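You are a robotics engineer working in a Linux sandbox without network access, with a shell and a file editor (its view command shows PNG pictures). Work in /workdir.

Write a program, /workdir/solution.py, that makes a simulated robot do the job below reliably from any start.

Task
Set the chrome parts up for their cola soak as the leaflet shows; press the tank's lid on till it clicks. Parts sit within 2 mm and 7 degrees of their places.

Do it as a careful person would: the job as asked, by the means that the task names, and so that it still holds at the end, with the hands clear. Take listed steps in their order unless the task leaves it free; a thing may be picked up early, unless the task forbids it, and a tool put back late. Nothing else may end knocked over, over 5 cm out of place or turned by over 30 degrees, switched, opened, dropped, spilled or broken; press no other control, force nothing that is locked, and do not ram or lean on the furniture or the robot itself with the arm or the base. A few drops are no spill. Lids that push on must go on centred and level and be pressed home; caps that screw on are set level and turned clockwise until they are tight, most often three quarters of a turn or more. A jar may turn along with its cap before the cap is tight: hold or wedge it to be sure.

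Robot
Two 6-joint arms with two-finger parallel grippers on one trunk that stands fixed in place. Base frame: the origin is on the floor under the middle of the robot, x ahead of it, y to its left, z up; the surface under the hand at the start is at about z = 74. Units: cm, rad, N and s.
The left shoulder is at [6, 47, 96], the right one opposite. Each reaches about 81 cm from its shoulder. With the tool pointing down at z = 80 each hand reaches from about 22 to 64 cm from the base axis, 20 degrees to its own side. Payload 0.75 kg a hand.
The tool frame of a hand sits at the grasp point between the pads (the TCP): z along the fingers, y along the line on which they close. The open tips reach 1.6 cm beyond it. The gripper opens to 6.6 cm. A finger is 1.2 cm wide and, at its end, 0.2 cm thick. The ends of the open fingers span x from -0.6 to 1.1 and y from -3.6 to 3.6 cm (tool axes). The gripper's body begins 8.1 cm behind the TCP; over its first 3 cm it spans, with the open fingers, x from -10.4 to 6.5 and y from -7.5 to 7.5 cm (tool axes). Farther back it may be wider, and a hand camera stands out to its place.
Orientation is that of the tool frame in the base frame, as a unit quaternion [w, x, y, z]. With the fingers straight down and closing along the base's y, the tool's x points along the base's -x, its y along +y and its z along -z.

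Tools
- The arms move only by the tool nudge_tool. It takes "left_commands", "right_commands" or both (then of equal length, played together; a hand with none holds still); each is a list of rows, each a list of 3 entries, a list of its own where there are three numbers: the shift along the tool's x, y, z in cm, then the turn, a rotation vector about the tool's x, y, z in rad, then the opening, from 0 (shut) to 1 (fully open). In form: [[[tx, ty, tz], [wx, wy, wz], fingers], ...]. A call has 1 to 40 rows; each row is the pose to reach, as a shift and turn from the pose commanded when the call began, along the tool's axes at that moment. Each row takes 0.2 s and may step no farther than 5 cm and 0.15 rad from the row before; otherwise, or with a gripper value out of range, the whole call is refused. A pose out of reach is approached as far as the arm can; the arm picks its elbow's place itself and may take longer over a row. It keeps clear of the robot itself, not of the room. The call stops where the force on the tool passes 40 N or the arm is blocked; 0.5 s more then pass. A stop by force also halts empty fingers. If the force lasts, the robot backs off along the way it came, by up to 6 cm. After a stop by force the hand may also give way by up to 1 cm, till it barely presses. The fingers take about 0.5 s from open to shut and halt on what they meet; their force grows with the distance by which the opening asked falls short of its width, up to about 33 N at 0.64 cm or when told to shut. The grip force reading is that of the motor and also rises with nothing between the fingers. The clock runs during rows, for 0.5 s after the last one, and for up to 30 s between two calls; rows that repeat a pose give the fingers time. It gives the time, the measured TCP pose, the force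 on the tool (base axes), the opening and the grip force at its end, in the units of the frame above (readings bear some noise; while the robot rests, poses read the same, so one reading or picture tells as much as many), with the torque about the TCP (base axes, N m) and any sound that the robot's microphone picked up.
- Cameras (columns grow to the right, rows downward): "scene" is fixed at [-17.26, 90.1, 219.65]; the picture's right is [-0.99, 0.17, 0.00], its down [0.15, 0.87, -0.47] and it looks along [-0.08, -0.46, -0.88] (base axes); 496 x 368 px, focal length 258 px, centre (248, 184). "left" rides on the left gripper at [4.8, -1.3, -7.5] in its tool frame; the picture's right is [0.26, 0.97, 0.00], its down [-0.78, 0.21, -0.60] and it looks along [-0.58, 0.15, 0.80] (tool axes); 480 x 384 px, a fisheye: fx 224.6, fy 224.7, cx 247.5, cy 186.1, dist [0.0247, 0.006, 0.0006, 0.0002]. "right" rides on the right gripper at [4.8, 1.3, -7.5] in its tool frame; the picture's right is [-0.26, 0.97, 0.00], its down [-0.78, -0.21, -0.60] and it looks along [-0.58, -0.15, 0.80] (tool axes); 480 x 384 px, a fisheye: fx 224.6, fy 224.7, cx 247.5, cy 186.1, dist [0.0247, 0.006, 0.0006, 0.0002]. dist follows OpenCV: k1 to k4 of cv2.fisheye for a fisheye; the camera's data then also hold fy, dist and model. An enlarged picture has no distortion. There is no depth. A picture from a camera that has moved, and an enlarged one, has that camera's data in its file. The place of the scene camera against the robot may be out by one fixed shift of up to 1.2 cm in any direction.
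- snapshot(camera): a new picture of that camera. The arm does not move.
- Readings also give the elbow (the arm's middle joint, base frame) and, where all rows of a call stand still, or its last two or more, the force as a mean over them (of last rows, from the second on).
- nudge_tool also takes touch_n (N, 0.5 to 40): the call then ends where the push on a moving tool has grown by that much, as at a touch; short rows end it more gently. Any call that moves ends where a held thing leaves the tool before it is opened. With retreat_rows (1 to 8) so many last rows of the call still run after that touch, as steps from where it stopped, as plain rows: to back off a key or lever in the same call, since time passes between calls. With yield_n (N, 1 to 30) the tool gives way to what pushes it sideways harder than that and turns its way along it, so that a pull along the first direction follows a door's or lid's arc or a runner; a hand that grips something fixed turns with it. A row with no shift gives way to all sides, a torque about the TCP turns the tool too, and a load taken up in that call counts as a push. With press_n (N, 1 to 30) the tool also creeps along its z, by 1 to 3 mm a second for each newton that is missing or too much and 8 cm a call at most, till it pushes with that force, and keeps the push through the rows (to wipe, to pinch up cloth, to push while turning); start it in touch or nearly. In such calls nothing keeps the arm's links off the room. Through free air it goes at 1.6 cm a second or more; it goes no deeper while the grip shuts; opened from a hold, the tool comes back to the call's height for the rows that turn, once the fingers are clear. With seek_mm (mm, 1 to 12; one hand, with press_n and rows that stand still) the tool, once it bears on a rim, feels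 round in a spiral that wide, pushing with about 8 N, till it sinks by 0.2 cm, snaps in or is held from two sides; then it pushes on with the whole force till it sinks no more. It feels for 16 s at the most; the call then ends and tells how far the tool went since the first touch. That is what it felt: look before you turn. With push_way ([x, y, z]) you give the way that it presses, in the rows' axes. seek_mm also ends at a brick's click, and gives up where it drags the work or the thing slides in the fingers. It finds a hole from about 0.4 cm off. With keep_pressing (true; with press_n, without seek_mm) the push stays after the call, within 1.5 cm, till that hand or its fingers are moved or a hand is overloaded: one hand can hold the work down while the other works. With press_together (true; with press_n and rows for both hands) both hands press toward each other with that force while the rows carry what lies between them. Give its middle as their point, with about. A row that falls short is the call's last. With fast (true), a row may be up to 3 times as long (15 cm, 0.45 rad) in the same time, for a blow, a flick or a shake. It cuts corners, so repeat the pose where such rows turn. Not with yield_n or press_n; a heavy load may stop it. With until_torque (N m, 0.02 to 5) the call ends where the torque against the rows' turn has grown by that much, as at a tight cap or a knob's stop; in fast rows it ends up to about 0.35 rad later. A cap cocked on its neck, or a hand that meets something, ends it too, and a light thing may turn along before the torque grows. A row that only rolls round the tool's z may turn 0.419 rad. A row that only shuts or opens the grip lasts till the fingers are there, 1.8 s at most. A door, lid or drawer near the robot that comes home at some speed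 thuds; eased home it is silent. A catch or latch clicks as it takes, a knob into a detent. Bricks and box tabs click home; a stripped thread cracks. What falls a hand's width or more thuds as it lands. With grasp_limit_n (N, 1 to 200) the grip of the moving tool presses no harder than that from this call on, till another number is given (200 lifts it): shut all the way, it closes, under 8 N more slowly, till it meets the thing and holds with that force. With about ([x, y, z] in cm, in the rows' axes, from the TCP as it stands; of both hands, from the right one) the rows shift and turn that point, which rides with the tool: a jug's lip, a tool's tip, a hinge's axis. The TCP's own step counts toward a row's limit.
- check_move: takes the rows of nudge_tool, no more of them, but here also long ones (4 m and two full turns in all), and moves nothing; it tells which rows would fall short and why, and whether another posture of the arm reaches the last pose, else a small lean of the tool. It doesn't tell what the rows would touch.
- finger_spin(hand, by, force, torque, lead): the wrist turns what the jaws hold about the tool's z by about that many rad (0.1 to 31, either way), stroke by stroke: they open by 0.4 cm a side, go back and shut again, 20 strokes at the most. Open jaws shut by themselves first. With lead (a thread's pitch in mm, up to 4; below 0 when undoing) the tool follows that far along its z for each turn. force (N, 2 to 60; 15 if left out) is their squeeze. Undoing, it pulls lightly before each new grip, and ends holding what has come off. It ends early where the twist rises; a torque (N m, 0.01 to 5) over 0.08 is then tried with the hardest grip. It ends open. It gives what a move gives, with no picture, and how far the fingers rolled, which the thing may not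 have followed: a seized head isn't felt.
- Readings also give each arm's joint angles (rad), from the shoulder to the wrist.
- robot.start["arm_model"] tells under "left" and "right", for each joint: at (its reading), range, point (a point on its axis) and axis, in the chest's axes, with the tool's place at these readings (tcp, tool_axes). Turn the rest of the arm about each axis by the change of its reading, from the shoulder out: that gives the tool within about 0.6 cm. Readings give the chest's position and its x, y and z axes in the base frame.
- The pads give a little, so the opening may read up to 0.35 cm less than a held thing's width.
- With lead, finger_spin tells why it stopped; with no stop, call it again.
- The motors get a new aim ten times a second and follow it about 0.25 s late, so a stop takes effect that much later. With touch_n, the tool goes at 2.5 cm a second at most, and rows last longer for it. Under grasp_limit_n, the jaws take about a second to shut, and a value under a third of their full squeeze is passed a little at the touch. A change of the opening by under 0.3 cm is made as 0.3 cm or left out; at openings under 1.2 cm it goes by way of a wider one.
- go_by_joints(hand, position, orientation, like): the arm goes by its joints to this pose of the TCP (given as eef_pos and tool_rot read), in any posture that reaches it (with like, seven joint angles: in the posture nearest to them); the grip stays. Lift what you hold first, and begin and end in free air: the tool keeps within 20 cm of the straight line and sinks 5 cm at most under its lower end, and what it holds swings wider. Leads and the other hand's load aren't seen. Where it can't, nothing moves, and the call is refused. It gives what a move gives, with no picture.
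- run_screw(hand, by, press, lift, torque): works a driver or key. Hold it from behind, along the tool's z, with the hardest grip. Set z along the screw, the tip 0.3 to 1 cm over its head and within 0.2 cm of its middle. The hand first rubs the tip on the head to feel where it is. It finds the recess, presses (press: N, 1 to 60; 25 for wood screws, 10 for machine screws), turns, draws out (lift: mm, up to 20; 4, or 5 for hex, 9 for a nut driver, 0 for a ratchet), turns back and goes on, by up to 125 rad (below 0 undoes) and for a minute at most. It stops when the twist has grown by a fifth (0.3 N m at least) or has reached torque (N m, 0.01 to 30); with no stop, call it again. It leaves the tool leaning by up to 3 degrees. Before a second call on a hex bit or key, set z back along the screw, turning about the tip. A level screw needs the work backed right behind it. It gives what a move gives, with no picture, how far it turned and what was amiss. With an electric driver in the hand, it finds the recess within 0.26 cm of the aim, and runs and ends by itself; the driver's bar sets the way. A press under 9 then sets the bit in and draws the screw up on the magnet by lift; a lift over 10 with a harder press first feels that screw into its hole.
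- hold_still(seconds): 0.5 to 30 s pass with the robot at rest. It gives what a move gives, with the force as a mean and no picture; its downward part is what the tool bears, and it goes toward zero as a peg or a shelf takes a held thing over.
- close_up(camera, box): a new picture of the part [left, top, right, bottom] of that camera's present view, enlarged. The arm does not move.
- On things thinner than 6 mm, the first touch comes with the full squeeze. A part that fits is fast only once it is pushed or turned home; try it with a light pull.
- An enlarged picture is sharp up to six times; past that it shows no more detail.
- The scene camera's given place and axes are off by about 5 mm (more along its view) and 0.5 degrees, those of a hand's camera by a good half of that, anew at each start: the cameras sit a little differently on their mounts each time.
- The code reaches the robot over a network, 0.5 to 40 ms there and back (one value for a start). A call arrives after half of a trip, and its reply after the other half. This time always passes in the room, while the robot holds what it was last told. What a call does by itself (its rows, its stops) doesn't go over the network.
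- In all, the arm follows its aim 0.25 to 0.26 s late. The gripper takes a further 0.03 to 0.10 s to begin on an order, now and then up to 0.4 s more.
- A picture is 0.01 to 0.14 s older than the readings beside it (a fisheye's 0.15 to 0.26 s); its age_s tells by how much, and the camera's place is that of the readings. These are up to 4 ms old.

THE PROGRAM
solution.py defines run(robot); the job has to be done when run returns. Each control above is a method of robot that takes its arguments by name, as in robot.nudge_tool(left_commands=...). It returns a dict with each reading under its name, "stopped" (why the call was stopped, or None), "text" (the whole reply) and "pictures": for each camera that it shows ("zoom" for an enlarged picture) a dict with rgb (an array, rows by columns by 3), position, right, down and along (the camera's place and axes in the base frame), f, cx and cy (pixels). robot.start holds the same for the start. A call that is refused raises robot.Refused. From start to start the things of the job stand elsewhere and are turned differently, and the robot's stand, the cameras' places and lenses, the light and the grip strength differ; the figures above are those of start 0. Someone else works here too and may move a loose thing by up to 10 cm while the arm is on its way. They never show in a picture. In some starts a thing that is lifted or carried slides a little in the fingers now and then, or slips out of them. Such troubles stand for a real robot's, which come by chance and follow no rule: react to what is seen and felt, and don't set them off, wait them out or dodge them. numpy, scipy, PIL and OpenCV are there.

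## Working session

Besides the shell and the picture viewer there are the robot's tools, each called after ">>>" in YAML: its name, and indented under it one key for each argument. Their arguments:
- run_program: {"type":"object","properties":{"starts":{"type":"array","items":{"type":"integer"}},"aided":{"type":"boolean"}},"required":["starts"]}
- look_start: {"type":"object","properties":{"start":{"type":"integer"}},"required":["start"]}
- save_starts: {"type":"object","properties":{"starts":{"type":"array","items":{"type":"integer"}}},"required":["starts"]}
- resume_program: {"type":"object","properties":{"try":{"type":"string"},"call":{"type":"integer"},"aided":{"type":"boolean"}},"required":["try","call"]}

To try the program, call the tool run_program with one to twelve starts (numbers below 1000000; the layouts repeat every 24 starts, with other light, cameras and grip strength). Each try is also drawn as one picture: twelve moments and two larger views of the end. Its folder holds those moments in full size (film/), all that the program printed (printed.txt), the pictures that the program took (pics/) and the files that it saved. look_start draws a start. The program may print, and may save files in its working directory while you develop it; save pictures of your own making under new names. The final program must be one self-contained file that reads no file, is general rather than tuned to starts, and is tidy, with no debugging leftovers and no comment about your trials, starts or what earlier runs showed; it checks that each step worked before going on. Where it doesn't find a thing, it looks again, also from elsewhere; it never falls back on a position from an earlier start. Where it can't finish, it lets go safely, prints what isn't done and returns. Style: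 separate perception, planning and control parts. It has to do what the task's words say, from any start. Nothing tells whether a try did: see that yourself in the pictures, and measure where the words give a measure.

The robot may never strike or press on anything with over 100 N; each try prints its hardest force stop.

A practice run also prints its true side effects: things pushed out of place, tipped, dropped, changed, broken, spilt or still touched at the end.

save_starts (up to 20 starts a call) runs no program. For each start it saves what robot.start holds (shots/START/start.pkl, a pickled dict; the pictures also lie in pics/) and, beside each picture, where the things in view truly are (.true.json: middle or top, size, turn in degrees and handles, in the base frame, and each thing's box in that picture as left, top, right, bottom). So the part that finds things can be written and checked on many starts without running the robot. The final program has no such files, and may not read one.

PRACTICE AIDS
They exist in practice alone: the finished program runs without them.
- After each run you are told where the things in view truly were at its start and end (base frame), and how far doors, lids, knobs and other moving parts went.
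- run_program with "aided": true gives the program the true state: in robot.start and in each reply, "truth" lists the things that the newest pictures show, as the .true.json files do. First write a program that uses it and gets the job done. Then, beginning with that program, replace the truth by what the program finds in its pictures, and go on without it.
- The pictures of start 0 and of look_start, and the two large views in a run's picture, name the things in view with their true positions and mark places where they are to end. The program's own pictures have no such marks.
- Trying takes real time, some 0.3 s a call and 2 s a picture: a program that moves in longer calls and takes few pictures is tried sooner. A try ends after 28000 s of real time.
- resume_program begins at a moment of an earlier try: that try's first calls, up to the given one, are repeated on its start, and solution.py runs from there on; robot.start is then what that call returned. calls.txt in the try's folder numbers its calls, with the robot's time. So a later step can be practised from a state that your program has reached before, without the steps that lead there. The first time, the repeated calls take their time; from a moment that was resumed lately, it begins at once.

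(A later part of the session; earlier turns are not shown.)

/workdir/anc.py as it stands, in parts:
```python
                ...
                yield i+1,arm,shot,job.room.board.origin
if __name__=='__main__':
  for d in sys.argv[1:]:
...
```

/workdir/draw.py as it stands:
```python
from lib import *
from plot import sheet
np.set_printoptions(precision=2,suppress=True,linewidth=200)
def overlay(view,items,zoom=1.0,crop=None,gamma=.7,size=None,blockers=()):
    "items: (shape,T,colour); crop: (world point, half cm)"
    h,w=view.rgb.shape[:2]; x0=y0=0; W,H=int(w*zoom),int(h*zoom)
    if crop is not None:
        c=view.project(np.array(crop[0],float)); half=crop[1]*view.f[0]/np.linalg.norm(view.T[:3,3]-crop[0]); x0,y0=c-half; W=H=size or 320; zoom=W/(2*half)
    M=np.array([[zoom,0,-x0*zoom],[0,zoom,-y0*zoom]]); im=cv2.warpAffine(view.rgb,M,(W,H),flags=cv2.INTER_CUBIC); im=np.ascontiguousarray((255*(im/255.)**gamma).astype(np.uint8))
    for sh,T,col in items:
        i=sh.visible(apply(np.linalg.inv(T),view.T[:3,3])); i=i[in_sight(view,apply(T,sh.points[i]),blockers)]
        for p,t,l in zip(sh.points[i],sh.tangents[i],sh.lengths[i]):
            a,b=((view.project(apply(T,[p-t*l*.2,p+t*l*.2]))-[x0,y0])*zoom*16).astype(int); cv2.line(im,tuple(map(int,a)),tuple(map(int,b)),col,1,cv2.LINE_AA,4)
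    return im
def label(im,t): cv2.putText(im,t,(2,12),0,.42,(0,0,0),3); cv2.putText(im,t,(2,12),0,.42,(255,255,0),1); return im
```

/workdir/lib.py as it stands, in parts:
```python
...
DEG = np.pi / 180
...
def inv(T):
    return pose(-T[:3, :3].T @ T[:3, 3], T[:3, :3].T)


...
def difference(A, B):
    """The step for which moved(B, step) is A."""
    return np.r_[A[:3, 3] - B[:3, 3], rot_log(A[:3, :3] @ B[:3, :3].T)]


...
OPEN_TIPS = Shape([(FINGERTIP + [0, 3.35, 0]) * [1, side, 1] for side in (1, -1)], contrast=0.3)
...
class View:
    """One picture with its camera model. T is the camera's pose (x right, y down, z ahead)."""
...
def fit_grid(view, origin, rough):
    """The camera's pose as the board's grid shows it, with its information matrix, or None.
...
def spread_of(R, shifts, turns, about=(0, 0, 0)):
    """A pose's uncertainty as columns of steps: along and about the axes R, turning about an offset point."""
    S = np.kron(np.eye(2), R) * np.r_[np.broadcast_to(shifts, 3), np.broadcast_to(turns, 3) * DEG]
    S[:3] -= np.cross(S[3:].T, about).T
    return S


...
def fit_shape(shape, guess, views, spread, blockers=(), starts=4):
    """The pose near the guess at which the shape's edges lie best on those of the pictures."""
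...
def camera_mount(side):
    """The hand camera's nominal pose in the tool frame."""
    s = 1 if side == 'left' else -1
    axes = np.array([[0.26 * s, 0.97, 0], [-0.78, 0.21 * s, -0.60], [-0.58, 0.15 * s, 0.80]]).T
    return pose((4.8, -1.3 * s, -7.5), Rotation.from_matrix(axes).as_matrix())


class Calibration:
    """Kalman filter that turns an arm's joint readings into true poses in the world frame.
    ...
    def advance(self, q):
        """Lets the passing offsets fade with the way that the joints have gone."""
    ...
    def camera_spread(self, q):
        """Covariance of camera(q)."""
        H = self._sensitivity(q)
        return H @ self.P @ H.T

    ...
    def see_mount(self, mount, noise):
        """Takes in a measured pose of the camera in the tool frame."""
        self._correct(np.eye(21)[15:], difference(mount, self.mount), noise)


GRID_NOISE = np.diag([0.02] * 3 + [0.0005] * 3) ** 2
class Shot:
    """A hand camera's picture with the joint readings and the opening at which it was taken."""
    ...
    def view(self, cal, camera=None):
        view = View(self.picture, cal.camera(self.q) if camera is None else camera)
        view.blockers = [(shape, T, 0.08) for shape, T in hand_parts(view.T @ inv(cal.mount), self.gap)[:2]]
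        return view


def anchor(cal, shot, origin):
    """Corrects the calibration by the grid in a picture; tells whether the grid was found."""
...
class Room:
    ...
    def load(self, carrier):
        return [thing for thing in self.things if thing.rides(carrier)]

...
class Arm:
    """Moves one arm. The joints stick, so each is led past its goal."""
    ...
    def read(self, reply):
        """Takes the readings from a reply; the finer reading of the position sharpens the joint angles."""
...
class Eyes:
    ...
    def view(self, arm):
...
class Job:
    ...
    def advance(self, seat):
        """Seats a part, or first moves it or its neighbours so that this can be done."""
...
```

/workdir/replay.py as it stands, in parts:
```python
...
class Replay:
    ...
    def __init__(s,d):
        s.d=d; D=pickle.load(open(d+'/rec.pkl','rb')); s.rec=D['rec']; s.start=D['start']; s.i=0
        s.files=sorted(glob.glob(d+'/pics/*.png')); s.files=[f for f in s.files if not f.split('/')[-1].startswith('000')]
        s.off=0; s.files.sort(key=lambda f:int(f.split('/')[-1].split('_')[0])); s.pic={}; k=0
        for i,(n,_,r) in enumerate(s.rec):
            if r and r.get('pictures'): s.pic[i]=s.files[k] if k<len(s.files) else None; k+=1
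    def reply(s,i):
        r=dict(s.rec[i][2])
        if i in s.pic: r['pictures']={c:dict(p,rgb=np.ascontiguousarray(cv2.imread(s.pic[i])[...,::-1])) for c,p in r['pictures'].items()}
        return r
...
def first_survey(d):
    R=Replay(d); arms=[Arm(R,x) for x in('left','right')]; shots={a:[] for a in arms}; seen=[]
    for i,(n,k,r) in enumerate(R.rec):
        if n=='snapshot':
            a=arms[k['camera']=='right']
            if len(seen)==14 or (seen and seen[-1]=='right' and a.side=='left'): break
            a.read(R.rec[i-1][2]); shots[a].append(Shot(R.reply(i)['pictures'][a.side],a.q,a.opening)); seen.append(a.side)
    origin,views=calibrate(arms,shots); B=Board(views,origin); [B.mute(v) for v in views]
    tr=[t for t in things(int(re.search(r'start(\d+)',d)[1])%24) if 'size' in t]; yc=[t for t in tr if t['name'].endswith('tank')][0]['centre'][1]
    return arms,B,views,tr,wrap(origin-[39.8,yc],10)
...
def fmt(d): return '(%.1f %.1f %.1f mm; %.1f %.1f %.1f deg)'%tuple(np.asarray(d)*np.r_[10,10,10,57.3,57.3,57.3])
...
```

```bash
cd /workdir && cat > q31.py <<'E'
from replay import *
rows=pickle.load(open('anchors.pkl','rb'))
def ms(r,f):
    N=r['S']+np.linalg.inv(4*f[1])+17*GRID_NOISE; m=difference(f[0],r['T0']); out=[]
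    for a in(-2,0,2):
        for b in(-2,0,2):
            mm=m+np.r_[a,b,0,0,0,0]; out.append((mm@np.linalg.solve(N,mm),a,b))
    return m,m@np.linalg.solve(N,m),sorted(out)
print('fine',sum(bool(r['fits'][0]) for r in rows),'rough',sum(bool(r['fits'][1]) for r in rows),'neither',sum(not r['fits'][0] and not r['fits'][1] for r in rows),'ok',sum(r['ok'] for r in rows))
M=[ms(r,r['fits'][0])[1] for r in rows if r['fits'][0]]; print('m pct',np.percentile(M,[50,90,97,99]).round(1))
print('sd pct',np.percentile([np.trace(r['S'][:3,:3])**.5 for r in rows],[50,90,99,100]).round(2))
for r in rows:
    f,g=r['fits']; s=[]
    dis=f and g and np.linalg.norm((f[0]-g[0])[:3,3])>0.2
    if (f and ms(r,f)[1]>25) or (not f) or dis:
        for x in (f,g):
            if x: m,a,o=ms(r,x); s.append(fmt(m)+' m%.0f best %.0f%s 2nd %.0f'%(a,o[0][0],'' if o[0][1:]==(0,0) else str(o[0][1:]),o[1][0]))
            else: s.append('-')
        if f and g and not dis: s[1]='='
        if f or g: print(r['d'][5:],r['i'],r['side'][0],'sd%.1f'%(10*np.trace(r['S'][:3,:3])**.5),int(r['ok']),*s)
E
python3 q31.py
```

```text
fine 1517 rough 1229 neither 9 ok 1393
m pct [ 0.2  3.5 32.6 65.4]
sd pct [0.47 0.62 0.7  0.75]
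034_start24 151 r sd6.5 0 (1.1 12.0 0.8 mm; -0.6 0.8 -0.9 deg) m72 best 11(0, -2) 2nd 41 =
034_start24 204 r sd6.6 0 (1.0 12.3 0.6 mm; -0.6 0.8 -0.9 deg) m74 best 10(0, -2) 2nd 39 =
034_start24 209 l sd4.6 1 (-0.1 0.6 -0.1 mm; 0.0 -0.0 -0.1 deg) m0 best 0 2nd 50 (19.9 0.6 -0.1 mm; 0.0 -0.0 -0.1 deg) m194 best 0(-2, 0) 2nd 50
034_start24 234 r sd4.7 1 (0.0 -4.3 -0.7 mm; -0.5 -0.5 0.3 deg) m3 best 3 2nd 32 (-20.0 -4.3 -0.7 mm; -0.5 -0.5 0.3 deg) m251 best 4(2, 0) 2nd 32
034_start24 237 r sd4.8 1 (7.6 -0.6 -0.6 mm; 0.0 -0.3 0.0 deg) m33 best 33 2nd 65 (-12.4 -0.6 -0.6 mm; 0.0 -0.3 0.0 deg) m118 best 33(2, 0) 2nd 65
034_start24 240 r sd5.7 1 (-9.6 1.3 -0.0 mm; -0.3 -0.1 -0.2 deg) m39 best 39 2nd 59 =
034_start24 246 r sd4.3 0 (5.3 8.6 1.7 mm; -0.0 -0.5 -0.2 deg) m60 best 49(0, -2) 2nd 60 =
034_start24 249 r sd4.6 1 (-8.6 -8.6 1.0 mm; -0.1 -0.2 -0.0 deg) m52 best 43(2, 0) 2nd 50 (-8.6 11.4 1.0 mm; -0.1 -0.1 -0.0 deg) m49 best 44(2, -2) 2nd 49
034_start24 254 r sd6.2 0 (4.1 12.8 0.0 mm; -0.5 0.7 -1.1 deg) m121 best 8(0, -2) 2nd 62 =
034_start24 260 l sd4.8 1 (0.7 -0.1 0.1 mm; 0.1 0.1 0.0 deg) m1 best 1 2nd 68 (3.3 10.8 8.7 mm; -2.8 0.9 0.3 deg) m64 best 59(0, -2) 2nd 64
034_start24 290 r sd4.7 1 (-2.5 -5.9 -1.6 mm; -0.2 -0.6 0.4 deg) m13 best 13 2nd 28 (-22.5 -5.9 -1.6 mm; -0.2 -0.6 0.4 deg) m370 best 13(2, 0) 2nd 28
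034_start24 293 r sd4.6 1 (6.6 0.4 -0.2 mm; 0.1 -0.4 0.0 deg) m28 best 28 2nd 58 (-13.4 0.4 -0.2 mm; 0.1 -0.5 0.0 deg) m146 best 28(2, 0) 2nd 58
034_start24 296 r sd5.5 1 (-7.8 1.7 -0.6 mm; -0.3 0.1 -0.2 deg) m26 best 26 2nd 53 =
034_start24 302 r sd4.1 1 (4.3 -10.8 1.0 mm; 0.3 0.3 -0.1 deg) m48 best 48 2nd 62 (4.2 9.2 0.9 mm; 0.3 0.3 -0.1 deg) m62 best 48(0, -2) 2nd 62
034_start24 305 r sd4.0 1 (-7.0 -2.1 1.6 mm; -0.1 -0.1 0.0 deg) m25 best 25 2nd 57 (-7.0 17.9 1.6 mm; -0.1 -0.1 0.0 deg) m111 best 25(0, -2) 2nd 57
034_start24 331 r sd4.2 1 (6.2 3.1 -0.4 mm; 1.1 0.1 -0.4 deg) m19 best 19 2nd 44 (-25.0 13.0 -1.9 mm; -1.2 -2.6 -0.9 deg) m242 best 49(2, 0) 2nd 54
034_start24 334 r sd4.3 1 (-1.5 -4.7 -0.7 mm; -0.2 -0.5 0.4 deg) m8 best 8 2nd 31 (-12.5 10.1 -0.4 mm; -3.6 1.6 1.0 deg) m99 best 99 2nd 115
034_start24 337 r sd4.4 1 (7.3 0.9 -0.7 mm; 0.1 -0.3 0.3 deg) m42 best 42 2nd 63 (-12.7 0.9 -0.7 mm; 0.1 -0.3 0.3 deg) m116 best 42(2, 0) 2nd 63
034_start24 343 r sd4.4 1 (-4.9 -9.8 0.2 mm; 0.0 0.4 -0.1 deg) m52 best 27(0, 2) 2nd 52 (-4.9 10.2 0.2 mm; 0.0 0.4 -0.1 deg) m27 best 27 2nd 52
034_start24 349 r sd3.9 1 (-5.1 0.9 1.7 mm; -0.4 0.4 -0.3 deg) m15 best 15 2nd 86 (-5.1 20.7 1.8 mm; -0.4 0.5 -0.3 deg) m132 best 15(0, -2) 2nd 87
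034_start24 354 r sd5.9 0 (5.1 12.6 0.3 mm; -0.3 0.4 -1.8 deg) m153 best 7(0, -2) 2nd 67 =
034_start24 360 l sd4.7 1 (0.3 0.0 0.2 mm; 0.2 0.1 0.0 deg) m0 best 0 2nd 72 (2.8 11.1 9.2 mm; -2.9 0.9 0.3 deg) m72 best 56(0, -2) 2nd 72
034_start24 499 l sd4.3 1 (0.1 0.3 0.1 mm; 0.0 0.2 -0.0 deg) m0 best 0 2nd 148 (-0.9 -10.9 4.1 mm; 2.7 0.0 0.2 deg) m202 best 112(0, 2) 2nd 183
034_start24 509 r sd4.7 1 (-1.9 -4.5 -1.4 mm; -0.4 -0.5 0.7 deg) m8 best 8 2nd 29 (-21.9 -4.6 -1.4 mm; -0.4 -0.5 0.7 deg) m380 best 9(2, 0) 2nd 29
034_start24 512 r sd5.0 0 (8.8 1.2 -0.4 mm; 0.2 -0.0 0.1 deg) m58 best 58 2nd 60 (-11.2 1.2 -0.4 mm; 0.2 -0.0 0.1 deg) m81 best 58(2, 0) 2nd 60
034_start24 518 r sd4.9 1 (-1.9 -10.3 0.1 mm; 0.1 0.3 -0.1 deg) m39 best 24(0, 2) 2nd 39 (-1.9 9.7 0.1 mm; 0.1 0.3 -0.1 deg) m24 best 24 2nd 39
034_start24 521 r sd4.4 1 (-0.2 4.5 1.0 mm; 0.2 -0.0 0.2 deg) m7 best 7 2nd 110 (-0.2 24.5 1.0 mm; 0.2 -0.0 0.2 deg) m280 best 8(0, -2) 2nd 110
034_start24 524 r sd4.0 1 (-4.0 -1.1 0.5 mm; -0.1 0.2 -0.2 deg) m7 best 7 2nd 95 (-4.0 19.0 0.5 mm; -0.1 0.2 -0.2 deg) m118 best 7(0, -2) 2nd 95
034_start24 535 r sd5.9 0 (4.9 12.8 0.3 mm; -0.2 0.4 -1.7 deg) m154 best 7(0, -2) 2nd 69 =
034_start24 571 r sd4.4 1 (-2.8 -3.8 -2.1 mm; -0.3 -0.3 0.4 deg) m10 best 10 2nd 34 (-22.7 -3.8 -2.1 mm; -0.3 -0.3 0.4 deg) m383 best 10(2, 0) 2nd 34
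034_start24 574 r sd4.4 1 (5.4 1.6 -0.2 mm; 0.1 -0.3 0.3 deg) m26 best 26 2nd 56 (-14.6 1.7 -0.2 mm; 0.1 -0.3 0.3 deg) m163 best 26(2, 0) 2nd 56
034_start24 580 r sd4.3 1 (-3.5 10.1 -0.1 mm; -0.0 0.3 -0.2 deg) m29 best 29 2nd 42 =
034_start24 583 r sd4.0 1 (2.9 -8.7 0.4 mm; 0.2 0.3 0.0 deg) m32 best 32 2nd 74 (3.2 13.7 2.1 mm; -0.4 0.5 -0.0 deg) m109 best 17(0, -2) 2nd 93
034_start24 586 r sd3.8 1 (-5.1 -1.1 1.7 mm; -0.1 0.1 0.1 deg) m13 best 13 2nd 85 (-5.0 19.0 1.8 mm; -0.1 0.1 0.0 deg) m101 best 13(0, -2) 2nd 85
034_start24 615 r sd4.4 1 (-2.0 -3.5 0.1 mm; -0.3 -0.3 0.7 deg) m6 best 6 2nd 33 (-22.0 -3.5 0.1 mm; -0.3 -0.3 0.7 deg) m362 best 6(2, 0) 2nd 33
034_start24 618 r sd4.8 1 (8.6 2.0 -0.2 mm; 0.2 -0.2 0.2 deg) m59 best 59 2nd 60 (-11.4 2.0 -0.2 mm; 0.2 -0.2 0.2 deg) m80 best 59(2, 0) 2nd 60
034_start24 624 r sd4.6 1 (-2.7 -9.6 -0.5 mm; 0.0 0.5 -0.2 deg) m40 best 34(0, 2) 2nd 40 (-2.7 10.4 -0.5 mm; 0.0 0.5 -0.2 deg) m33 best 33 2nd 40
034_start24 630 r sd3.9 1 (-4.5 0.1 -0.3 mm; -0.1 0.2 -0.3 deg) m8 best 8 2nd 82 (-4.5 20.1 -0.3 mm; -0.1 0.2 -0.3 deg) m140 best 8(0, -2) 2nd 82
034_start24 795 r sd4.7 1 (-0.5 -1.2 -0.8 mm; -0.3 -0.4 0.9 deg) m3 best 3 2nd 41 (-20.5 -1.2 -0.9 mm; -0.3 -0.4 0.9 deg) m274 best 3(2, 0) 2nd 41
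034_start24 798 r sd4.7 1 (8.0 1.6 -0.1 mm; 0.0 -0.0 0.1 deg) m54 best 54 2nd 60 (-12.1 1.6 -0.1 mm; 0.0 -0.0 0.1 deg) m95 best 54(2, 0) 2nd 60
034_start24 801 r sd5.3 1 (-8.1 1.2 -0.3 mm; -0.2 0.3 -0.2 deg) m32 best 32 2nd 62 =
034_start24 807 r sd4.1 1 (3.2 -9.0 0.7 mm; 0.2 0.3 -0.0 deg) m35 best 35 2nd 77 (3.2 11.0 0.7 mm; 0.2 0.3 -0.0 deg) m80 best 35(0, -2) 2nd 77
034_start24 810 r sd3.9 1 (-3.8 -1.1 0.9 mm; -0.2 0.1 -0.0 deg) m8 best 8 2nd 101 (-3.7 19.0 1.0 mm; -0.2 0.1 -0.0 deg) m119 best 8(0, -2) 2nd 104
034_start24 851 r sd4.3 1 (-2.3 -2.8 -0.2 mm; -0.3 -0.3 0.7 deg) m6 best 6 2nd 36 (-15.5 10.2 1.5 mm; -3.3 1.3 1.2 deg) m119 best 106(2, -2) 2nd 119
034_start24 854 r sd4.3 1 (6.1 2.1 -0.6 mm; 0.2 -0.2 0.4 deg) m37 best 37 2nd 58 (-13.9 2.1 -0.6 mm; 0.2 -0.2 0.4 deg) m129 best 37(2, 0) 2nd 58
034_start24 860 r sd4.3 1 (-3.7 10.6 -0.4 mm; -0.1 0.5 -0.3 deg) m34 best 34 2nd 41 =
034_start24 863 r sd4.0 1 (3.0 -7.1 2.2 mm; 0.5 -0.2 0.3 deg) m29 best 29 2nd 82 -
034_start24 866 r sd3.7 1 (-5.0 -0.5 0.6 mm; -0.2 0.3 -0.2 deg) m11 best 11 2nd 86 (-5.0 19.6 0.6 mm; -0.2 0.3 -0.2 deg) m116 best 11(0, -2) 2nd 86
034_start24 876 r sd5.5 0 (5.2 7.1 0.3 mm; -0.4 -0.2 -0.1 deg) m71 best 48(-2, 0) 2nd 54 =
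034_start24 882 l sd4.6 1 (0.6 0.2 0.1 mm; 0.1 0.1 0.0 deg) m0 best 0 2nd 72 (2.3 11.6 7.0 mm; -2.8 0.6 0.1 deg) m81 best 43(0, -2) 2nd 81
034_start24 1006 r sd3.8 1 (3.6 6.3 -1.6 mm; 0.0 -0.0 -0.7 deg) m47 best 47 2nd 59 =
034_start24 1018 r sd3.9 1 (-0.4 6.8 -0.5 mm; 0.1 -0.1 -0.0 deg) m25 best 25 2nd 75 =
034_start24 1145 r sd5.4 0 (-7.9 -10.4 -7.3 mm; 0.9 -2.4 0.3 deg) m191 best 68(2, 0) 2nd 95 =
034_start24 1150 l sd4.4 1 (-0.6 0.3 -0.4 mm; -0.0 -0.1 -0.0 deg) m1 best 1 2nd 52 (-20.6 0.3 -0.4 mm; -0.0 -0.1 -0.0 deg) m256 best 1(2, 0) 2nd 52
034_start24 1162 l sd4.3 1 (0.2 0.5 -0.4 mm; -0.0 0.2 0.0 deg) m0 best 0 2nd 149 (-0.6 -6.6 1.7 mm; 1.6 0.0 0.2 deg) m65 best 65 2nd 92
034_start24 1169 r sd4.4 1 (3.6 -2.8 -0.5 mm; 0.5 -0.1 -0.3 deg) m5 best 5 2nd 54 (-16.4 -2.8 -0.5 mm; 0.5 -0.1 -0.3 deg) m148 best 5(2, 0) 2nd 55
034_start24 1172 r sd4.6 1 (-0.8 -2.7 -1.0 mm; -0.3 -0.5 0.7 deg) m4 best 4 2nd 38 (-20.8 -2.7 -1.0 mm; -0.3 -0.5 0.8 deg) m333 best 4(2, 0) 2nd 38
034_start24 1175 r sd4.9 0 (9.6 1.3 -0.6 mm; 0.1 0.0 0.2 deg) m72 best 65(-2, 0) 2nd 66 (-10.4 1.3 -0.6 mm; 0.1 0.0 0.2 deg) m65 best 65 2nd 66
034_start24 1181 r sd4.8 1 (-1.4 10.0 -0.3 mm; -0.0 0.3 -0.1 deg) m31 best 31 2nd 36 =
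034_start24 1184 r sd4.2 1 (4.4 -9.1 2.1 mm; 0.1 -0.2 -0.0 deg) m37 best 37 2nd 84 (4.5 11.0 2.2 mm; 0.1 -0.2 -0.0 deg) m87 best 36(0, -2) 2nd 84
034_start24 1187 r sd3.8 1 (-4.0 -0.8 0.2 mm; -0.2 0.3 -0.0 deg) m6 best 6 2nd 103 (-4.0 19.1 0.2 mm; -0.2 0.3 -0.0 deg) m124 best 6(0, -2) 2nd 103
034_start24 1204 l sd4.5 1 (0.3 0.1 0.2 mm; 0.1 0.2 -0.0 deg) m0 best 0 2nd 81 (0.8 8.1 4.3 mm; -1.9 0.3 -0.0 deg) m40 best 40(0, -2) 2nd 40
034_start24 1210 r sd6.2 0 (7.0 7.9 0.6 mm; -0.4 0.1 -1.4 deg) m115 best 24(0, -2) 2nd 51 =
034_start24 1240 r sd4.6 1 (-2.0 -1.0 -2.6 mm; -0.4 -0.4 0.5 deg) m6 best 6 2nd 45 (-22.0 -1.0 -2.6 mm; -0.4 -0.4 0.5 deg) m352 best 6(2, 0) 2nd 45
034_start24 1243 r sd4.5 1 (6.7 2.3 0.5 mm; -0.0 -0.3 0.4 deg) m42 best 42 2nd 57 (-13.3 2.3 0.5 mm; -0.0 -0.3 0.4 deg) m118 best 42(2, 0) 2nd 57
034_start24 1252 r sd4.0 1 (3.6 -9.5 0.7 mm; 0.1 0.4 -0.1 deg) m38 best 38 2nd 74 (3.6 10.6 0.7 mm; 0.1 0.4 -0.1 deg) m75 best 37(0, -2) 2nd 75
034_start24 1255 r sd3.8 1 (-5.1 -2.1 1.0 mm; -0.0 -0.1 0.1 deg) m15 best 15 2nd 83 (-5.2 17.8 1.0 mm; -0.0 -0.1 0.1 deg) m105 best 15(0, -2) 2nd 83
034_start24 1271 r sd5.1 0 (7.4 10.6 1.8 mm; -0.5 0.0 -1.6 deg) m169 best 16(0, -2) 2nd 96 =
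034_start24 1277 l sd4.7 1 (0.4 0.2 -0.0 mm; 0.1 0.2 0.1 deg) m0 best 0 2nd 72 (1.0 11.0 5.5 mm; -2.6 0.4 0.1 deg) m81 best 34(0, -2) 2nd 81
034_start24 1307 r sd4.3 1 (-2.0 -3.2 0.1 mm; -0.3 -0.3 0.7 deg) m6 best 6 2nd 35 (-14.1 11.9 0.8 mm; -3.9 1.5 1.2 deg) m133 best 133 2nd 145
034_start24 1310 r sd4.4 1 (6.8 1.0 -0.6 mm; 0.2 -0.2 0.3 deg) m41 best 41 2nd 66 (-13.2 1.0 -0.6 mm; 0.2 -0.2 0.3 deg) m127 best 41(2, 0) 2nd 66
034_start24 1316 r sd4.4 1 (-3.0 -9.4 -0.6 mm; 0.0 0.5 -0.2 deg) m41 best 35(0, 2) 2nd 41 (-3.0 10.5 -0.6 mm; 0.0 0.5 -0.2 deg) m35 best 35 2nd 41
034_start24 1322 r sd3.8 1 (-5.0 0.4 -0.0 mm; -0.1 0.1 -0.1 deg) m10 best 10 2nd 84 (-5.0 20.4 0.0 mm; -0.1 0.1 -0.1 deg) m147 best 10(0, -2) 2nd 85
034_start24 1338 r sd5.1 0 (7.6 10.4 2.1 mm; -0.5 0.0 -1.4 deg) m166 best 17(0, -2) 2nd 97 =
034_start24 1344 l sd4.7 1 (0.3 0.4 0.1 mm; 0.1 0.2 0.0 deg) m0 best 0 2nd 72 (1.6 14.3 7.2 mm; -3.5 0.5 0.1 deg) m133 best 34(0, -2) 2nd 109
034_start24 1371 r sd4.7 1 (0.2 -1.1 -0.7 mm; -0.2 -0.4 0.9 deg) m4 best 4 2nd 44 (-19.9 -1.1 -0.7 mm; -0.2 -0.4 0.9 deg) m267 best 3(2, 0) 2nd 44
034_start24 1374 r sd4.8 1 (8.5 0.8 -0.3 mm; 0.1 -0.0 0.1 deg) m58 best 58 2nd 66 (-11.5 0.8 -0.3 mm; 0.1 -0.0 0.1 deg) m92 best 58(2, 0) 2nd 66
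034_start24 1377 r sd5.3 1 (-7.5 1.2 -0.1 mm; -0.3 0.1 -0.2 deg) m29 best 29 2nd 61 =
034_start24 1383 r sd4.2 1 (3.1 -8.7 1.3 mm; 0.1 -0.2 0.2 deg) m35 best 35 2nd 77 (3.1 11.3 1.4 mm; 0.1 -0.2 0.2 deg) m77 best 35(0, -2) 2nd 77
034_start24 1386 r sd3.8 1 (-3.4 -1.9 0.7 mm; -0.1 0.3 -0.2 deg) m7 best 7 2nd 111 (-3.3 18.1 0.7 mm; -0.1 0.3 -0.2 deg) m111 best 7(0, -2) 2nd 111
034_start24 1402 r sd5.1 0 (7.5 10.9 1.6 mm; -0.5 0.1 -1.5 deg) m177 best 15(0, -2) 2nd 97 =
034_start24 1408 l sd4.7 1 (0.5 0.2 0.1 mm; 0.1 0.2 0.0 deg) m0 best 0 2nd 71 (2.3 12.1 7.0 mm; -2.9 0.6 0.2 deg) m87 best 43(0, -2) 2nd 87
034_start24 1428 l sd4.2 1 (0.3 0.1 -0.4 mm; 0.0 0.1 -0.0 deg) m0 best 0 2nd 136 (6.3 -15.9 12.7 mm; 2.6 2.4 1.1 deg) m315 best 185(0, 2) 2nd 251
034_start24 1438 r sd4.3 1 (-3.0 -3.1 -1.1 mm; -0.2 -0.4 0.6 deg) m10 best 10 2nd 36 (-17.8 12.1 1.4 mm; -3.6 0.7 1.4 deg) m159 best 81(2, -2) 2nd 94
034_start24 1441 r sd4.3 1 (5.5 1.9 -0.3 mm; 0.1 -0.3 0.4 deg) m30 best 30 2nd 58 (-14.5 1.9 -0.3 mm; 0.1 -0.3 0.4 deg) m150 best 30(2, 0) 2nd 58
034_start24 1447 r sd4.3 1 (-4.1 10.1 -0.2 mm; -0.1 0.3 -0.0 deg) m28 best 28 2nd 47 =
034_start24 1450 r sd4.0 1 (2.7 -8.5 0.8 mm; 0.1 0.3 0.0 deg) m30 best 30 2nd 78 (5.3 17.7 15.9 mm; -1.5 2.2 -0.1 deg) m451 best 201(0, -2) 2nd 230
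034_start24 1453 r sd3.7 1 (-5.3 -1.2 1.9 mm; 0.0 0.1 0.2 deg) m14 best 14 2nd 85 (-5.2 18.9 1.9 mm; 0.0 0.1 0.2 deg) m95 best 14(0, -2) 2nd 85
034_start24 1469 r sd5.0 0 (7.6 11.2 2.0 mm; -0.6 -0.1 -1.5 deg) m182 best 14(0, -2) 2nd 95 =
034_start24 1475 l sd4.7 1 (0.4 0.3 0.1 mm; 0.1 0.1 0.0 deg) m0 best 0 2nd 72 (1.5 12.4 6.6 mm; -3.0 0.5 0.1 deg) m101 best 35(0, -2) 2nd 101
034_start24 1508 r sd4.8 0 (8.5 2.1 -0.1 mm; 0.3 -0.1 0.3 deg) m63 best 61(0, -2) 2nd 63 (-11.5 2.1 -0.1 mm; 0.3 -0.1 0.3 deg) m83 best 61(2, -2) 2nd 63
034_start24 1514 r sd4.7 1 (-1.8 -9.3 -0.4 mm; -0.0 0.3 -0.1 deg) m34 best 34 2nd 36 (-1.8 10.7 -0.4 mm; -0.0 0.3 -0.1 deg) m36 best 34(0, -2) 2nd 36
034_start24 1520 r sd3.9 1 (-4.3 0.0 0.0 mm; -0.1 0.2 -0.1 deg) m6 best 6 2nd 88 (-4.3 20.0 0.0 mm; -0.1 0.2 -0.1 deg) m131 best 6(0, -2) 2nd 88
034_start24 1536 r sd5.0 0 (7.5 11.0 2.2 mm; -0.5 -0.1 -1.6 deg) m180 best 15(0, -2) 2nd 99 =
034_start24 1542 l sd4.6 1 (0.2 0.3 -0.0 mm; 0.1 0.1 0.0 deg) m0 best 0 2nd 73 (1.4 13.2 6.9 mm; -3.2 0.4 0.1 deg) m116 best 33(0, -2) 2nd 104
034_start24 1572 r sd4.6 1 (-2.7 -3.0 -1.7 mm; -0.2 -0.5 0.8 deg) m9 best 9 2nd 35 (-22.7 -3.0 -1.7 mm; -0.2 -0.5 0.8 deg) m398 best 9(2, 0) 2nd 35
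034_start24 1575 r sd4.6 1 (6.2 1.1 -0.4 mm; 0.2 -0.3 0.2 deg) m32 best 32 2nd 60 (-13.8 1.2 -0.4 mm; 0.2 -0.3 0.2 deg) m149 best 32(2, 0) 2nd 60
034_start24 1584 r sd4.0 1 (3.2 -9.8 0.8 mm; 0.1 0.3 0.0 deg) m40 best 40 2nd 71 (3.2 10.2 0.8 mm; 0.1 0.3 0.0 deg) m71 best 40(0, -2) 2nd 71
034_start24 1587 r sd3.8 1 (-4.3 -1.7 1.1 mm; 0.1 -0.0 0.0 deg) m11 best 11 2nd 93 (-4.3 18.3 1.1 mm; 0.1 -0.0 0.0 deg) m106 best 10(0, -2) 2nd 94
034_start24 1603 r sd5.0 0 (7.8 11.1 2.2 mm; -0.5 -0.0 -1.6 deg) m184 best 15(0, -2) 2nd 95 =
034_start24 1609 l sd4.6 1 (0.2 0.2 0.1 mm; 0.1 0.1 0.0 deg) m0 best 0 2nd 73 (1.2 9.4 5.2 mm; -2.3 0.4 0.1 deg) m57 best 43(0, -2) 2nd 57
034_start24 1642 r sd4.5 1 (6.5 2.9 0.1 mm; 0.3 -0.4 0.5 deg) m44 best 44 2nd 56 (-13.5 2.9 0.1 mm; 0.3 -0.4 0.5 deg) m115 best 44(2, 0) 2nd 56
034_start24 1648 r sd4.3 1 (-3.8 10.8 -0.6 mm; -0.2 0.4 -0.1 deg) m35 best 35 2nd 41 =
034_start24 1651 r sd4.1 1 (2.9 -8.6 1.8 mm; 0.6 -0.3 0.3 deg) m45 best 45 2nd 66 -
034_start24 1654 r sd3.7 1 (-4.7 0.5 1.1 mm; -0.3 0.3 -0.1 deg) m11 best 11 2nd 88 (-4.6 20.5 1.3 mm; -0.3 0.3 -0.1 deg) m128 best 11(0, -2) 2nd 90
034_start25 210 l sd4.9 1 (0.7 0.6 0.6 mm; -0.1 -0.0 0.1 deg) m0 best 0 2nd 62 (2.6 8.9 4.4 mm; -2.2 0.5 0.2 deg) m39 best 39 2nd 49
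034_start25 321 r sd5.1 1 (-0.2 0.1 0.2 mm; 0.1 -0.1 -0.0 deg) m0 best 0 2nd 65 (2.0 1.7 1.1 mm; -0.3 0.6 -0.1 deg) m10 best 10 2nd 65
034_start25 417 l sd4.8 1 (0.8 0.6 0.3 mm; -0.0 -0.1 0.0 deg) m0 best 0 2nd 65 (1.0 10.3 4.0 mm; -2.4 0.1 0.0 deg) m68 best 30(0, -2) 2nd 68
034_start27 205 r sd7.2 1 (1.0 0.4 0.3 mm; 0.5 -0.0 0.1 deg) m1 best 1 2nd 52 (1.6 -1.1 2.7 mm; 0.9 0.3 0.3 deg) m4 best 4 2nd 57
034_start27 326 r sd6.9 1 (0.7 0.4 -0.1 mm; 0.1 -0.2 0.0 deg) m0 best 0 2nd 71 (1.9 -3.7 6.2 mm; 1.2 0.6 0.4 deg) m20 best 20 2nd 48
034_start27 420 r sd6.7 1 (0.8 1.1 -0.8 mm; -0.1 -0.3 -0.1 deg) m2 best 2 2nd 68 (1.6 -2.2 3.5 mm; 0.8 0.2 0.1 deg) m6 best 6 2nd 67
034_start27 522 r sd6.6 1 (0.8 1.3 -0.8 mm; -0.1 -0.3 -0.1 deg) m2 best 2 2nd 70 (2.3 -2.8 5.9 mm; 1.0 0.5 0.3 deg) m14 best 14 2nd 63
034_start29 248 r sd4.3 0 (-9.8 0.6 -6.3 mm; -0.8 -1.7 0.6 deg) m66 best 54(2, 0) 2nd 66 -
034_start29 500 l sd6.2 0 (-1.9 -3.1 6.7 mm; 1.8 0.3 0.8 deg) m47 best 47 2nd 54 -
034_start30 218 r sd5.2 1 (0.6 0.7 0.0 mm; -0.1 0.0 -0.0 deg) m0 best 0 2nd 59 (2.8 2.0 0.5 mm; -0.5 0.6 -0.1 deg) m9 best 9 2nd 38
034_start30 516 l sd1.7 1 (-0.3 -0.1 -0.1 mm; 0.0 -0.1 -0.0 deg) m0 best 0 2nd 305 (-0.3 19.9 -0.1 mm; 0.0 -0.1 -0.0 deg) m360 best 0(0, -2) 2nd 306
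034_start31 666 l sd6.1 1 (0.2 0.5 0.5 mm; -0.0 0.1 0.0 deg) m0 best 0 2nd 68 (-1.9 -4.9 3.8 mm; 1.6 -0.3 0.2 deg) m39 best 39 2nd 53
034_start32 445 r sd5.0 1 (0.8 -0.1 0.2 mm; 0.1 0.1 0.1 deg) m1 best 1 2nd 110 (0.2 7.6 4.4 mm; -1.7 0.2 -0.3 deg) m82 best 64(0, -2) 2nd 82
034_start32 478 r sd6.3 0 (0.2 -0.0 -0.5 mm; -0.3 -0.0 -0.1 deg) m1 best 1 2nd 61 (0.2 -40.0 -0.5 mm; -0.3 -0.0 -0.1 deg) m507 best 61(2, 2) 2nd 121
034_start32 508 r sd1.8 1 (0.1 -0.1 -0.1 mm; 0.0 -0.0 -0.0 deg) m0 best 0 2nd 306 (0.1 -40.1 -0.1 mm; 0.0 -0.0 -0.0 deg) m1331 best 333(0, 2) 2nd 425
034_start33 167 l sd5.5 1 (-0.3 -0.0 -0.2 mm; 0.0 -0.0 -0.0 deg) m0 best 0 2nd 102 (-0.6 -5.7 1.9 mm; 1.2 0.1 0.3 deg) m26 best 26 2nd 56
034_start33 228 l sd4.8 1 (1.5 1.9 -0.7 mm; 0.1 0.1 0.1 deg) m1 best 1 2nd 67 (-6.8 18.0 20.4 mm; -3.8 2.2 -3.4 deg) m270 best 128(0, -2) 2nd 146
034_start33 465 l sd3.5 1 (-0.2 0.5 -0.5 mm; -0.1 0.0 -0.0 deg) m1 best 1 2nd 134 (-1.0 -3.6 0.8 mm; 0.9 -0.0 0.4 deg) m19 best 19 2nd 128
034_start33 878 r sd6.0 1 (0.5 -0.1 0.8 mm; 0.1 -0.1 0.0 deg) m0 best 0 2nd 87 (1.6 1.9 2.4 mm; -0.3 0.3 -0.1 deg) m9 best 9 2nd 54
032_start17 474 l sd1.7 1 (-0.1 0.3 -0.1 mm; 0.0 0.1 0.1 deg) m0 best 0 2nd 325 (-0.1 -39.7 -0.1 mm; 0.0 0.1 0.1 deg) m1463 best 363(0, 2) 2nd 450
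032_start17 567 r sd6.8 0 (0.5 0.5 0.1 mm; 0.1 -0.1 0.1 deg) m0 best 0 2nd 91 (-0.3 -13.6 10.3 mm; 2.8 1.1 1.8 deg) m248 best 60(0, 2) 2nd 104
032_start18 438 l sd4.9 1 (1.1 0.3 0.7 mm; 0.0 0.1 0.1 deg) m1 best 1 2nd 64 (0.3 10.7 7.4 mm; -2.7 0.1 -0.0 deg) m89 best 32(0, -2) 2nd 76
032_start18 514 l sd4.8 1 (0.4 0.1 0.5 mm; 0.0 0.0 0.1 deg) m0 best 0 2nd 68 (-0.4 7.4 5.4 mm; -1.9 -0.1 -0.0 deg) m50 best 46(0, -2) 2nd 50
032_start19 232 l sd3.2 1 (0.8 0.5 0.3 mm; -0.1 -0.0 0.2 deg) m0 best 0 2nd 147 (2.6 6.2 6.2 mm; -1.9 0.7 0.3 deg) m64 best 64 2nd 111
032_start19 400 l sd2.0 1 (-0.7 -0.2 -0.2 mm; 0.0 -0.3 -0.1 deg) m2 best 2 2nd 267 (-0.7 39.8 -0.2 mm; 0.0 -0.3 -0.1 deg) m1311 best 335(0, -2) 2nd 364
032_start20 236 l sd5.8 1 (-0.1 -0.3 -0.4 mm; 0.0 -0.1 0.0 deg) m0 best 0 2nd 59 (2.1 0.1 2.9 mm; -0.1 1.0 0.1 deg) m13 best 13 2nd 51
032_start20 466 l sd4.9 1 (0.1 0.2 -0.0 mm; 0.1 -0.1 0.1 deg) m0 best 0 2nd 68 (0.5 10.9 3.8 mm; -2.6 0.0 0.1 deg) m88 best 28(0, -2) 2nd 79
032_start20 511 l sd4.8 1 (0.1 0.1 -0.2 mm; 0.1 -0.1 0.1 deg) m0 best 0 2nd 69 (0.8 10.3 3.5 mm; -2.5 0.1 0.2 deg) m76 best 34(0, -2) 2nd 76
032_start20 558 l sd4.8 1 (-0.1 -0.1 -0.1 mm; 0.1 -0.0 0.1 deg) m0 best 0 2nd 69 (-0.3 11.1 3.3 mm; -2.7 -0.1 0.1 deg) m105 best 24(0, -2) 2nd 74
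032_start20 649 l sd4.8 1 (-0.1 0.2 -0.1 mm; 0.1 0.0 0.1 deg) m0 best 0 2nd 70 (0.6 10.8 3.6 mm; -2.6 0.2 0.1 deg) m89 best 31(0, -2) 2nd 84
032_start20 668 r sd6.7 0 (0.5 0.2 0.2 mm; 0.0 -0.1 -0.0 deg) m0 best 0 2nd 79 (-0.3 -8.3 8.1 mm; 2.0 0.7 1.0 deg) m99 best 48(0, 2) 2nd 52
032_start21 443 r sd3.0 1 (-0.2 0.5 0.4 mm; -0.1 0.1 -0.1 deg) m0 best 0 2nd 137 (-4.1 -11.7 10.0 mm; 2.4 0.8 1.8 deg) m179 best 69(0, 2) 2nd 175
032_start23 317 r sd4.5 1 (-0.1 -0.2 0.5 mm; -0.1 -0.0 -0.1 deg) m0 best 0 2nd 59 (2.5 -1.8 0.9 mm; 0.3 0.6 -0.0 deg) m5 best 5 2nd 57
032_start23 353 l sd4.4 1 (0.0 0.2 0.6 mm; 0.1 0.1 0.1 deg) m0 best 0 2nd 71 (-10.4 -12.4 4.5 mm; 3.6 -2.2 1.0 deg) m103 best 60(2, 2) 2nd 103
032_start23 359 l sd6.1 1 (-0.2 -0.8 0.4 mm; -0.1 0.0 -0.1 deg) m0 best 0 2nd 77 (-0.0 3.0 4.9 mm; -1.0 0.4 -0.4 deg) m19 best 19 2nd 59
032_start23 461 r sd3.9 1 (0.6 -0.1 0.6 mm; -0.1 0.1 0.0 deg) m1 best 1 2nd 112 (1.3 -1.4 2.2 mm; 0.5 0.4 -0.1 deg) m5 best 5 2nd 105
032_start23 549 r sd6.0 0 (0.0 0.2 -0.2 mm; -0.1 -0.0 0.0 deg) m0 best 0 2nd 63 (0.0 20.2 -0.2 mm; -0.1 -0.0 0.0 deg) m149 best 0(0, -2) 2nd 65
```

```bash
cd /workdir && cat > q32.py <<'E'
from replay import *
import sys
def first_shots(d):
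    R=Replay(d); arms=[Arm(R,x) for x in('left','right')]; shots={a:[] for a in arms}; seen=[]
    for i,(n,k,r) in enumerate(R.rec):
        if n=='snapshot':
            a=arms[k['camera']=='right']
            if len(seen)==14 or (seen and seen[-1]=='right' and a.side=='left'): break
            a.read(R.rec[i-1][2]); shots[a].append(Shot(R.reply(i)['pictures'][a.side],a.q,a.opening)); seen.append(a.side)
    return arms,shots
if __name__=='__main__':
  arms,shots=first_shots(sys.argv[1]); arm=arms[1]; shots=shots[arm]
  nominal = inv(camera_mount(arm.side))
  tips = fit_shape(OPEN_TIPS, nominal, [View(shot.picture, np.eye(4)) for shot in shots[:6]], spread_of(np.eye(3), 0.25, 0.3, -nominal[:3, 3]))
  for first in (0,1,3):
    cal=Calibration(arm.kin,arm.side); cal.see_mount(inv(tips.T), np.diag([0.05] * 3 + [0.3 * DEG] * 3) ** 2)
    for shot in shots[first:]+shots[:first]:
        cal.advance(shot.q); S=cal.camera_spread(shot.q); v=shot.view(cal); out=[]
        for rough in (False,True):
            f=fit_grid(v,(0,0),rough)
            if f: m=difference(f[0],v.T); out.append(fmt(m)+' m%.0f'%(m@np.linalg.solve(S+np.linalg.inv(4*f[1])+17*GRID_NOISE,m)))
            else: out.append('-')
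        print(shots.index(shot),'sd%.1f'%(10*np.trace(S[:3,:3])**.5),int(anchor(cal,shot,(0,0))),*out)
    print(np.round(cal.x[:6]/DEG,1),cal.x[12:15].round(2))
E
python3 q32.py runs/034_start24
```

```text
0 sd73.5 0 - -
1 sd74.7 1 (-1.1 10.4 -3.1 mm; -0.5 -1.1 4.7 deg) m2 (9.9 3.4 -4.4 mm; -3.3 1.7 5.5 deg) m4
2 sd6.0 0 (-11.4 -11.9 4.3 mm; 3.6 -2.1 -0.9 deg) m105 (-11.4 -11.9 4.3 mm; 3.6 -2.1 -0.9 deg) m105
3 sd10.4 1 (-12.6 -11.4 7.3 mm; 4.0 -1.4 -0.5 deg) m36 (-12.6 -11.4 7.3 mm; 4.0 -1.4 -0.5 deg) m36
4 sd5.2 1 (-3.9 8.1 1.7 mm; 0.3 0.1 -0.2 deg) m12 (-3.9 8.1 1.8 mm; 0.3 0.1 -0.2 deg) m12
5 sd4.4 1 (7.4 -12.2 1.6 mm; 0.5 0.1 0.1 deg) m56 (2.6 14.5 2.7 mm; -0.9 -0.8 -0.4 deg) m93
6 sd4.2 0 (-22.3 2.5 -0.4 mm; -0.5 -3.0 -0.6 deg) m270 -
[ 4.8 -1.5  2.4 -2.5 -0.9  0.3] [ 3.03 -3.69 -0.1 ]
1 sd74.7 1 (-1.1 10.4 -3.1 mm; -0.5 -1.1 4.7 deg) m2 (9.9 3.4 -4.4 mm; -3.3 1.7 5.5 deg) m4
2 sd6.0 0 (-11.4 -11.9 4.3 mm; 3.6 -2.1 -0.9 deg) m105 (-11.4 -11.9 4.3 mm; 3.6 -2.1 -0.9 deg) m105
3 sd10.4 1 (-12.6 -11.4 7.3 mm; 4.0 -1.4 -0.5 deg) m36 (-12.6 -11.4 7.3 mm; 4.0 -1.4 -0.5 deg) m36
4 sd5.2 1 (-3.9 8.1 1.7 mm; 0.3 0.1 -0.2 deg) m12 (-3.9 8.1 1.8 mm; 0.3 0.1 -0.2 deg) m12
5 sd4.4 1 (7.4 -12.2 1.7 mm; 0.5 0.1 0.1 deg) m56 (2.6 14.5 2.7 mm; -0.9 -0.8 -0.4 deg) m93
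6 sd4.2 0 (-22.3 2.5 -0.4 mm; -0.5 -3.0 -0.6 deg) m270 -
0 sd4.9 1 (8.3 -16.2 -0.4 mm; 2.8 0.5 -0.6 deg) m50 -
[ 4.1 -0.9  1.7 -1.9 -0.6 -0.6] [ 3.06 -3.97 -0.01]
3 sd76.4 1 - (-4.1 -6.3 -1.7 mm; -1.1 -2.5 4.7 deg) m2
4 sd6.6 1 (-0.8 1.1 -0.2 mm; -0.1 0.1 0.2 deg) m0 (-0.8 1.1 -0.2 mm; -0.1 0.1 0.2 deg) m0
5 sd4.9 1 (0.6 -0.5 1.2 mm; 0.3 0.1 0.1 deg) m1 (-4.6 6.6 2.4 mm; -1.3 -0.9 -0.4 deg) m44
6 sd4.5 0 (-16.7 4.2 -5.4 mm; -0.9 -2.7 -0.3 deg) m130 -
0 sd5.5 0 (-0.4 -0.2 -0.8 mm; -1.0 0.2 0.1 deg) m1 -
1 sd6.8 0 (-0.2 0.6 -1.1 mm; -1.0 0.7 0.0 deg) m2 (9.6 14.2 -1.6 mm; -4.1 3.0 0.7 deg) m80
2 sd7.3 1 (-0.3 0.2 -1.4 mm; -0.5 0.4 -0.0 deg) m1 (-0.3 0.2 -1.4 mm; -0.5 0.4 -0.0 deg) m1
[ 0.7  0.2 -0.2 -0.9 -0.  -4.2] [ 0.28 -1.18 -0.03]
```

```bash
cd /workdir && cp -r src src_bak6 && cat > q33.py <<'E'
from replay import *
rows=pickle.load(open('anchors.pkl','rb'))
M=[]
for r in rows:
    f=r['fits'][0]
    if f and 'start24' not in r['d']:
        m=difference(f[0],r['T0']); M.append((m@np.linalg.solve(r['S']+np.linalg.inv(4*f[1])+17*GRID_NOISE,m),r['d'][5:],r['i'],fmt(m)))
M.sort(reverse=True)
for x in M[:12]: print('%.0f'%x[0],*x[1:])
E
python3 q33.py; ls runs | wc -l; ls runs/*/rec.pkl | wc -l; grep -n "anchor\|calibrate" dev.py t_*.py src/*.py | grep -v "^src/55"
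```

```text
66 034_start29 248 (-9.8 0.6 -6.3 mm; -0.8 -1.7 0.6 deg)
47 034_start29 500 (-1.9 -3.1 6.7 mm; 1.8 0.3 0.8 deg)
21 032_start20 244 (-1.7 -0.3 -2.9 mm; 0.1 -0.9 -0.0 deg)
15 034_start32 117 (4.2 -2.1 0.3 mm; 0.5 0.8 -0.0 deg)
13 034_start33 936 (3.1 -7.6 2.3 mm; 1.1 1.3 0.5 deg)
12 034_start26 211 (2.7 0.5 -1.3 mm; -1.4 -0.3 -0.4 deg)
11 034_start26 319 (3.6 -0.1 0.1 mm; -0.5 0.9 -0.0 deg)
10 034_start33 673 (2.2 -4.9 3.4 mm; 0.4 1.1 0.4 deg)
9 034_start32 353 (2.9 -0.3 -0.3 mm; -0.5 0.8 -0.2 deg)
8 034_start25 249 (-1.2 -0.0 -0.5 mm; 0.3 0.5 -0.4 deg)
8 034_start32 210 (3.1 -0.5 -0.0 mm; -0.2 0.9 -0.3 deg)
5 034_start26 490 (3.8 -0.1 0.2 mm; -0.1 -0.2 -0.3 deg)
64
48
dev.py:38:_anchor=anchor
dev.py:39:def anchor(cal,shot,origin):
dev.py:40:    b=cal.camera(shot.q); ok=_anchor(cal,shot,origin)
dev.py:41:    if tuple(origin)!=(0,0): log('anchor',ok,fmt(difference(cal.camera(shot.q),b)))
src/75_eyes.py:26:        anchor(arm.cal, shot, self.room.board.origin)
src/75_eyes.py:60:        """Views of the whole work area. The first ones also calibrate the arms and show the board."""
src/75_eyes.py:66:        origin, views = calibrate(self.arms, {arm: self.tour(arm, self.shoot) for arm in self.arms})
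```

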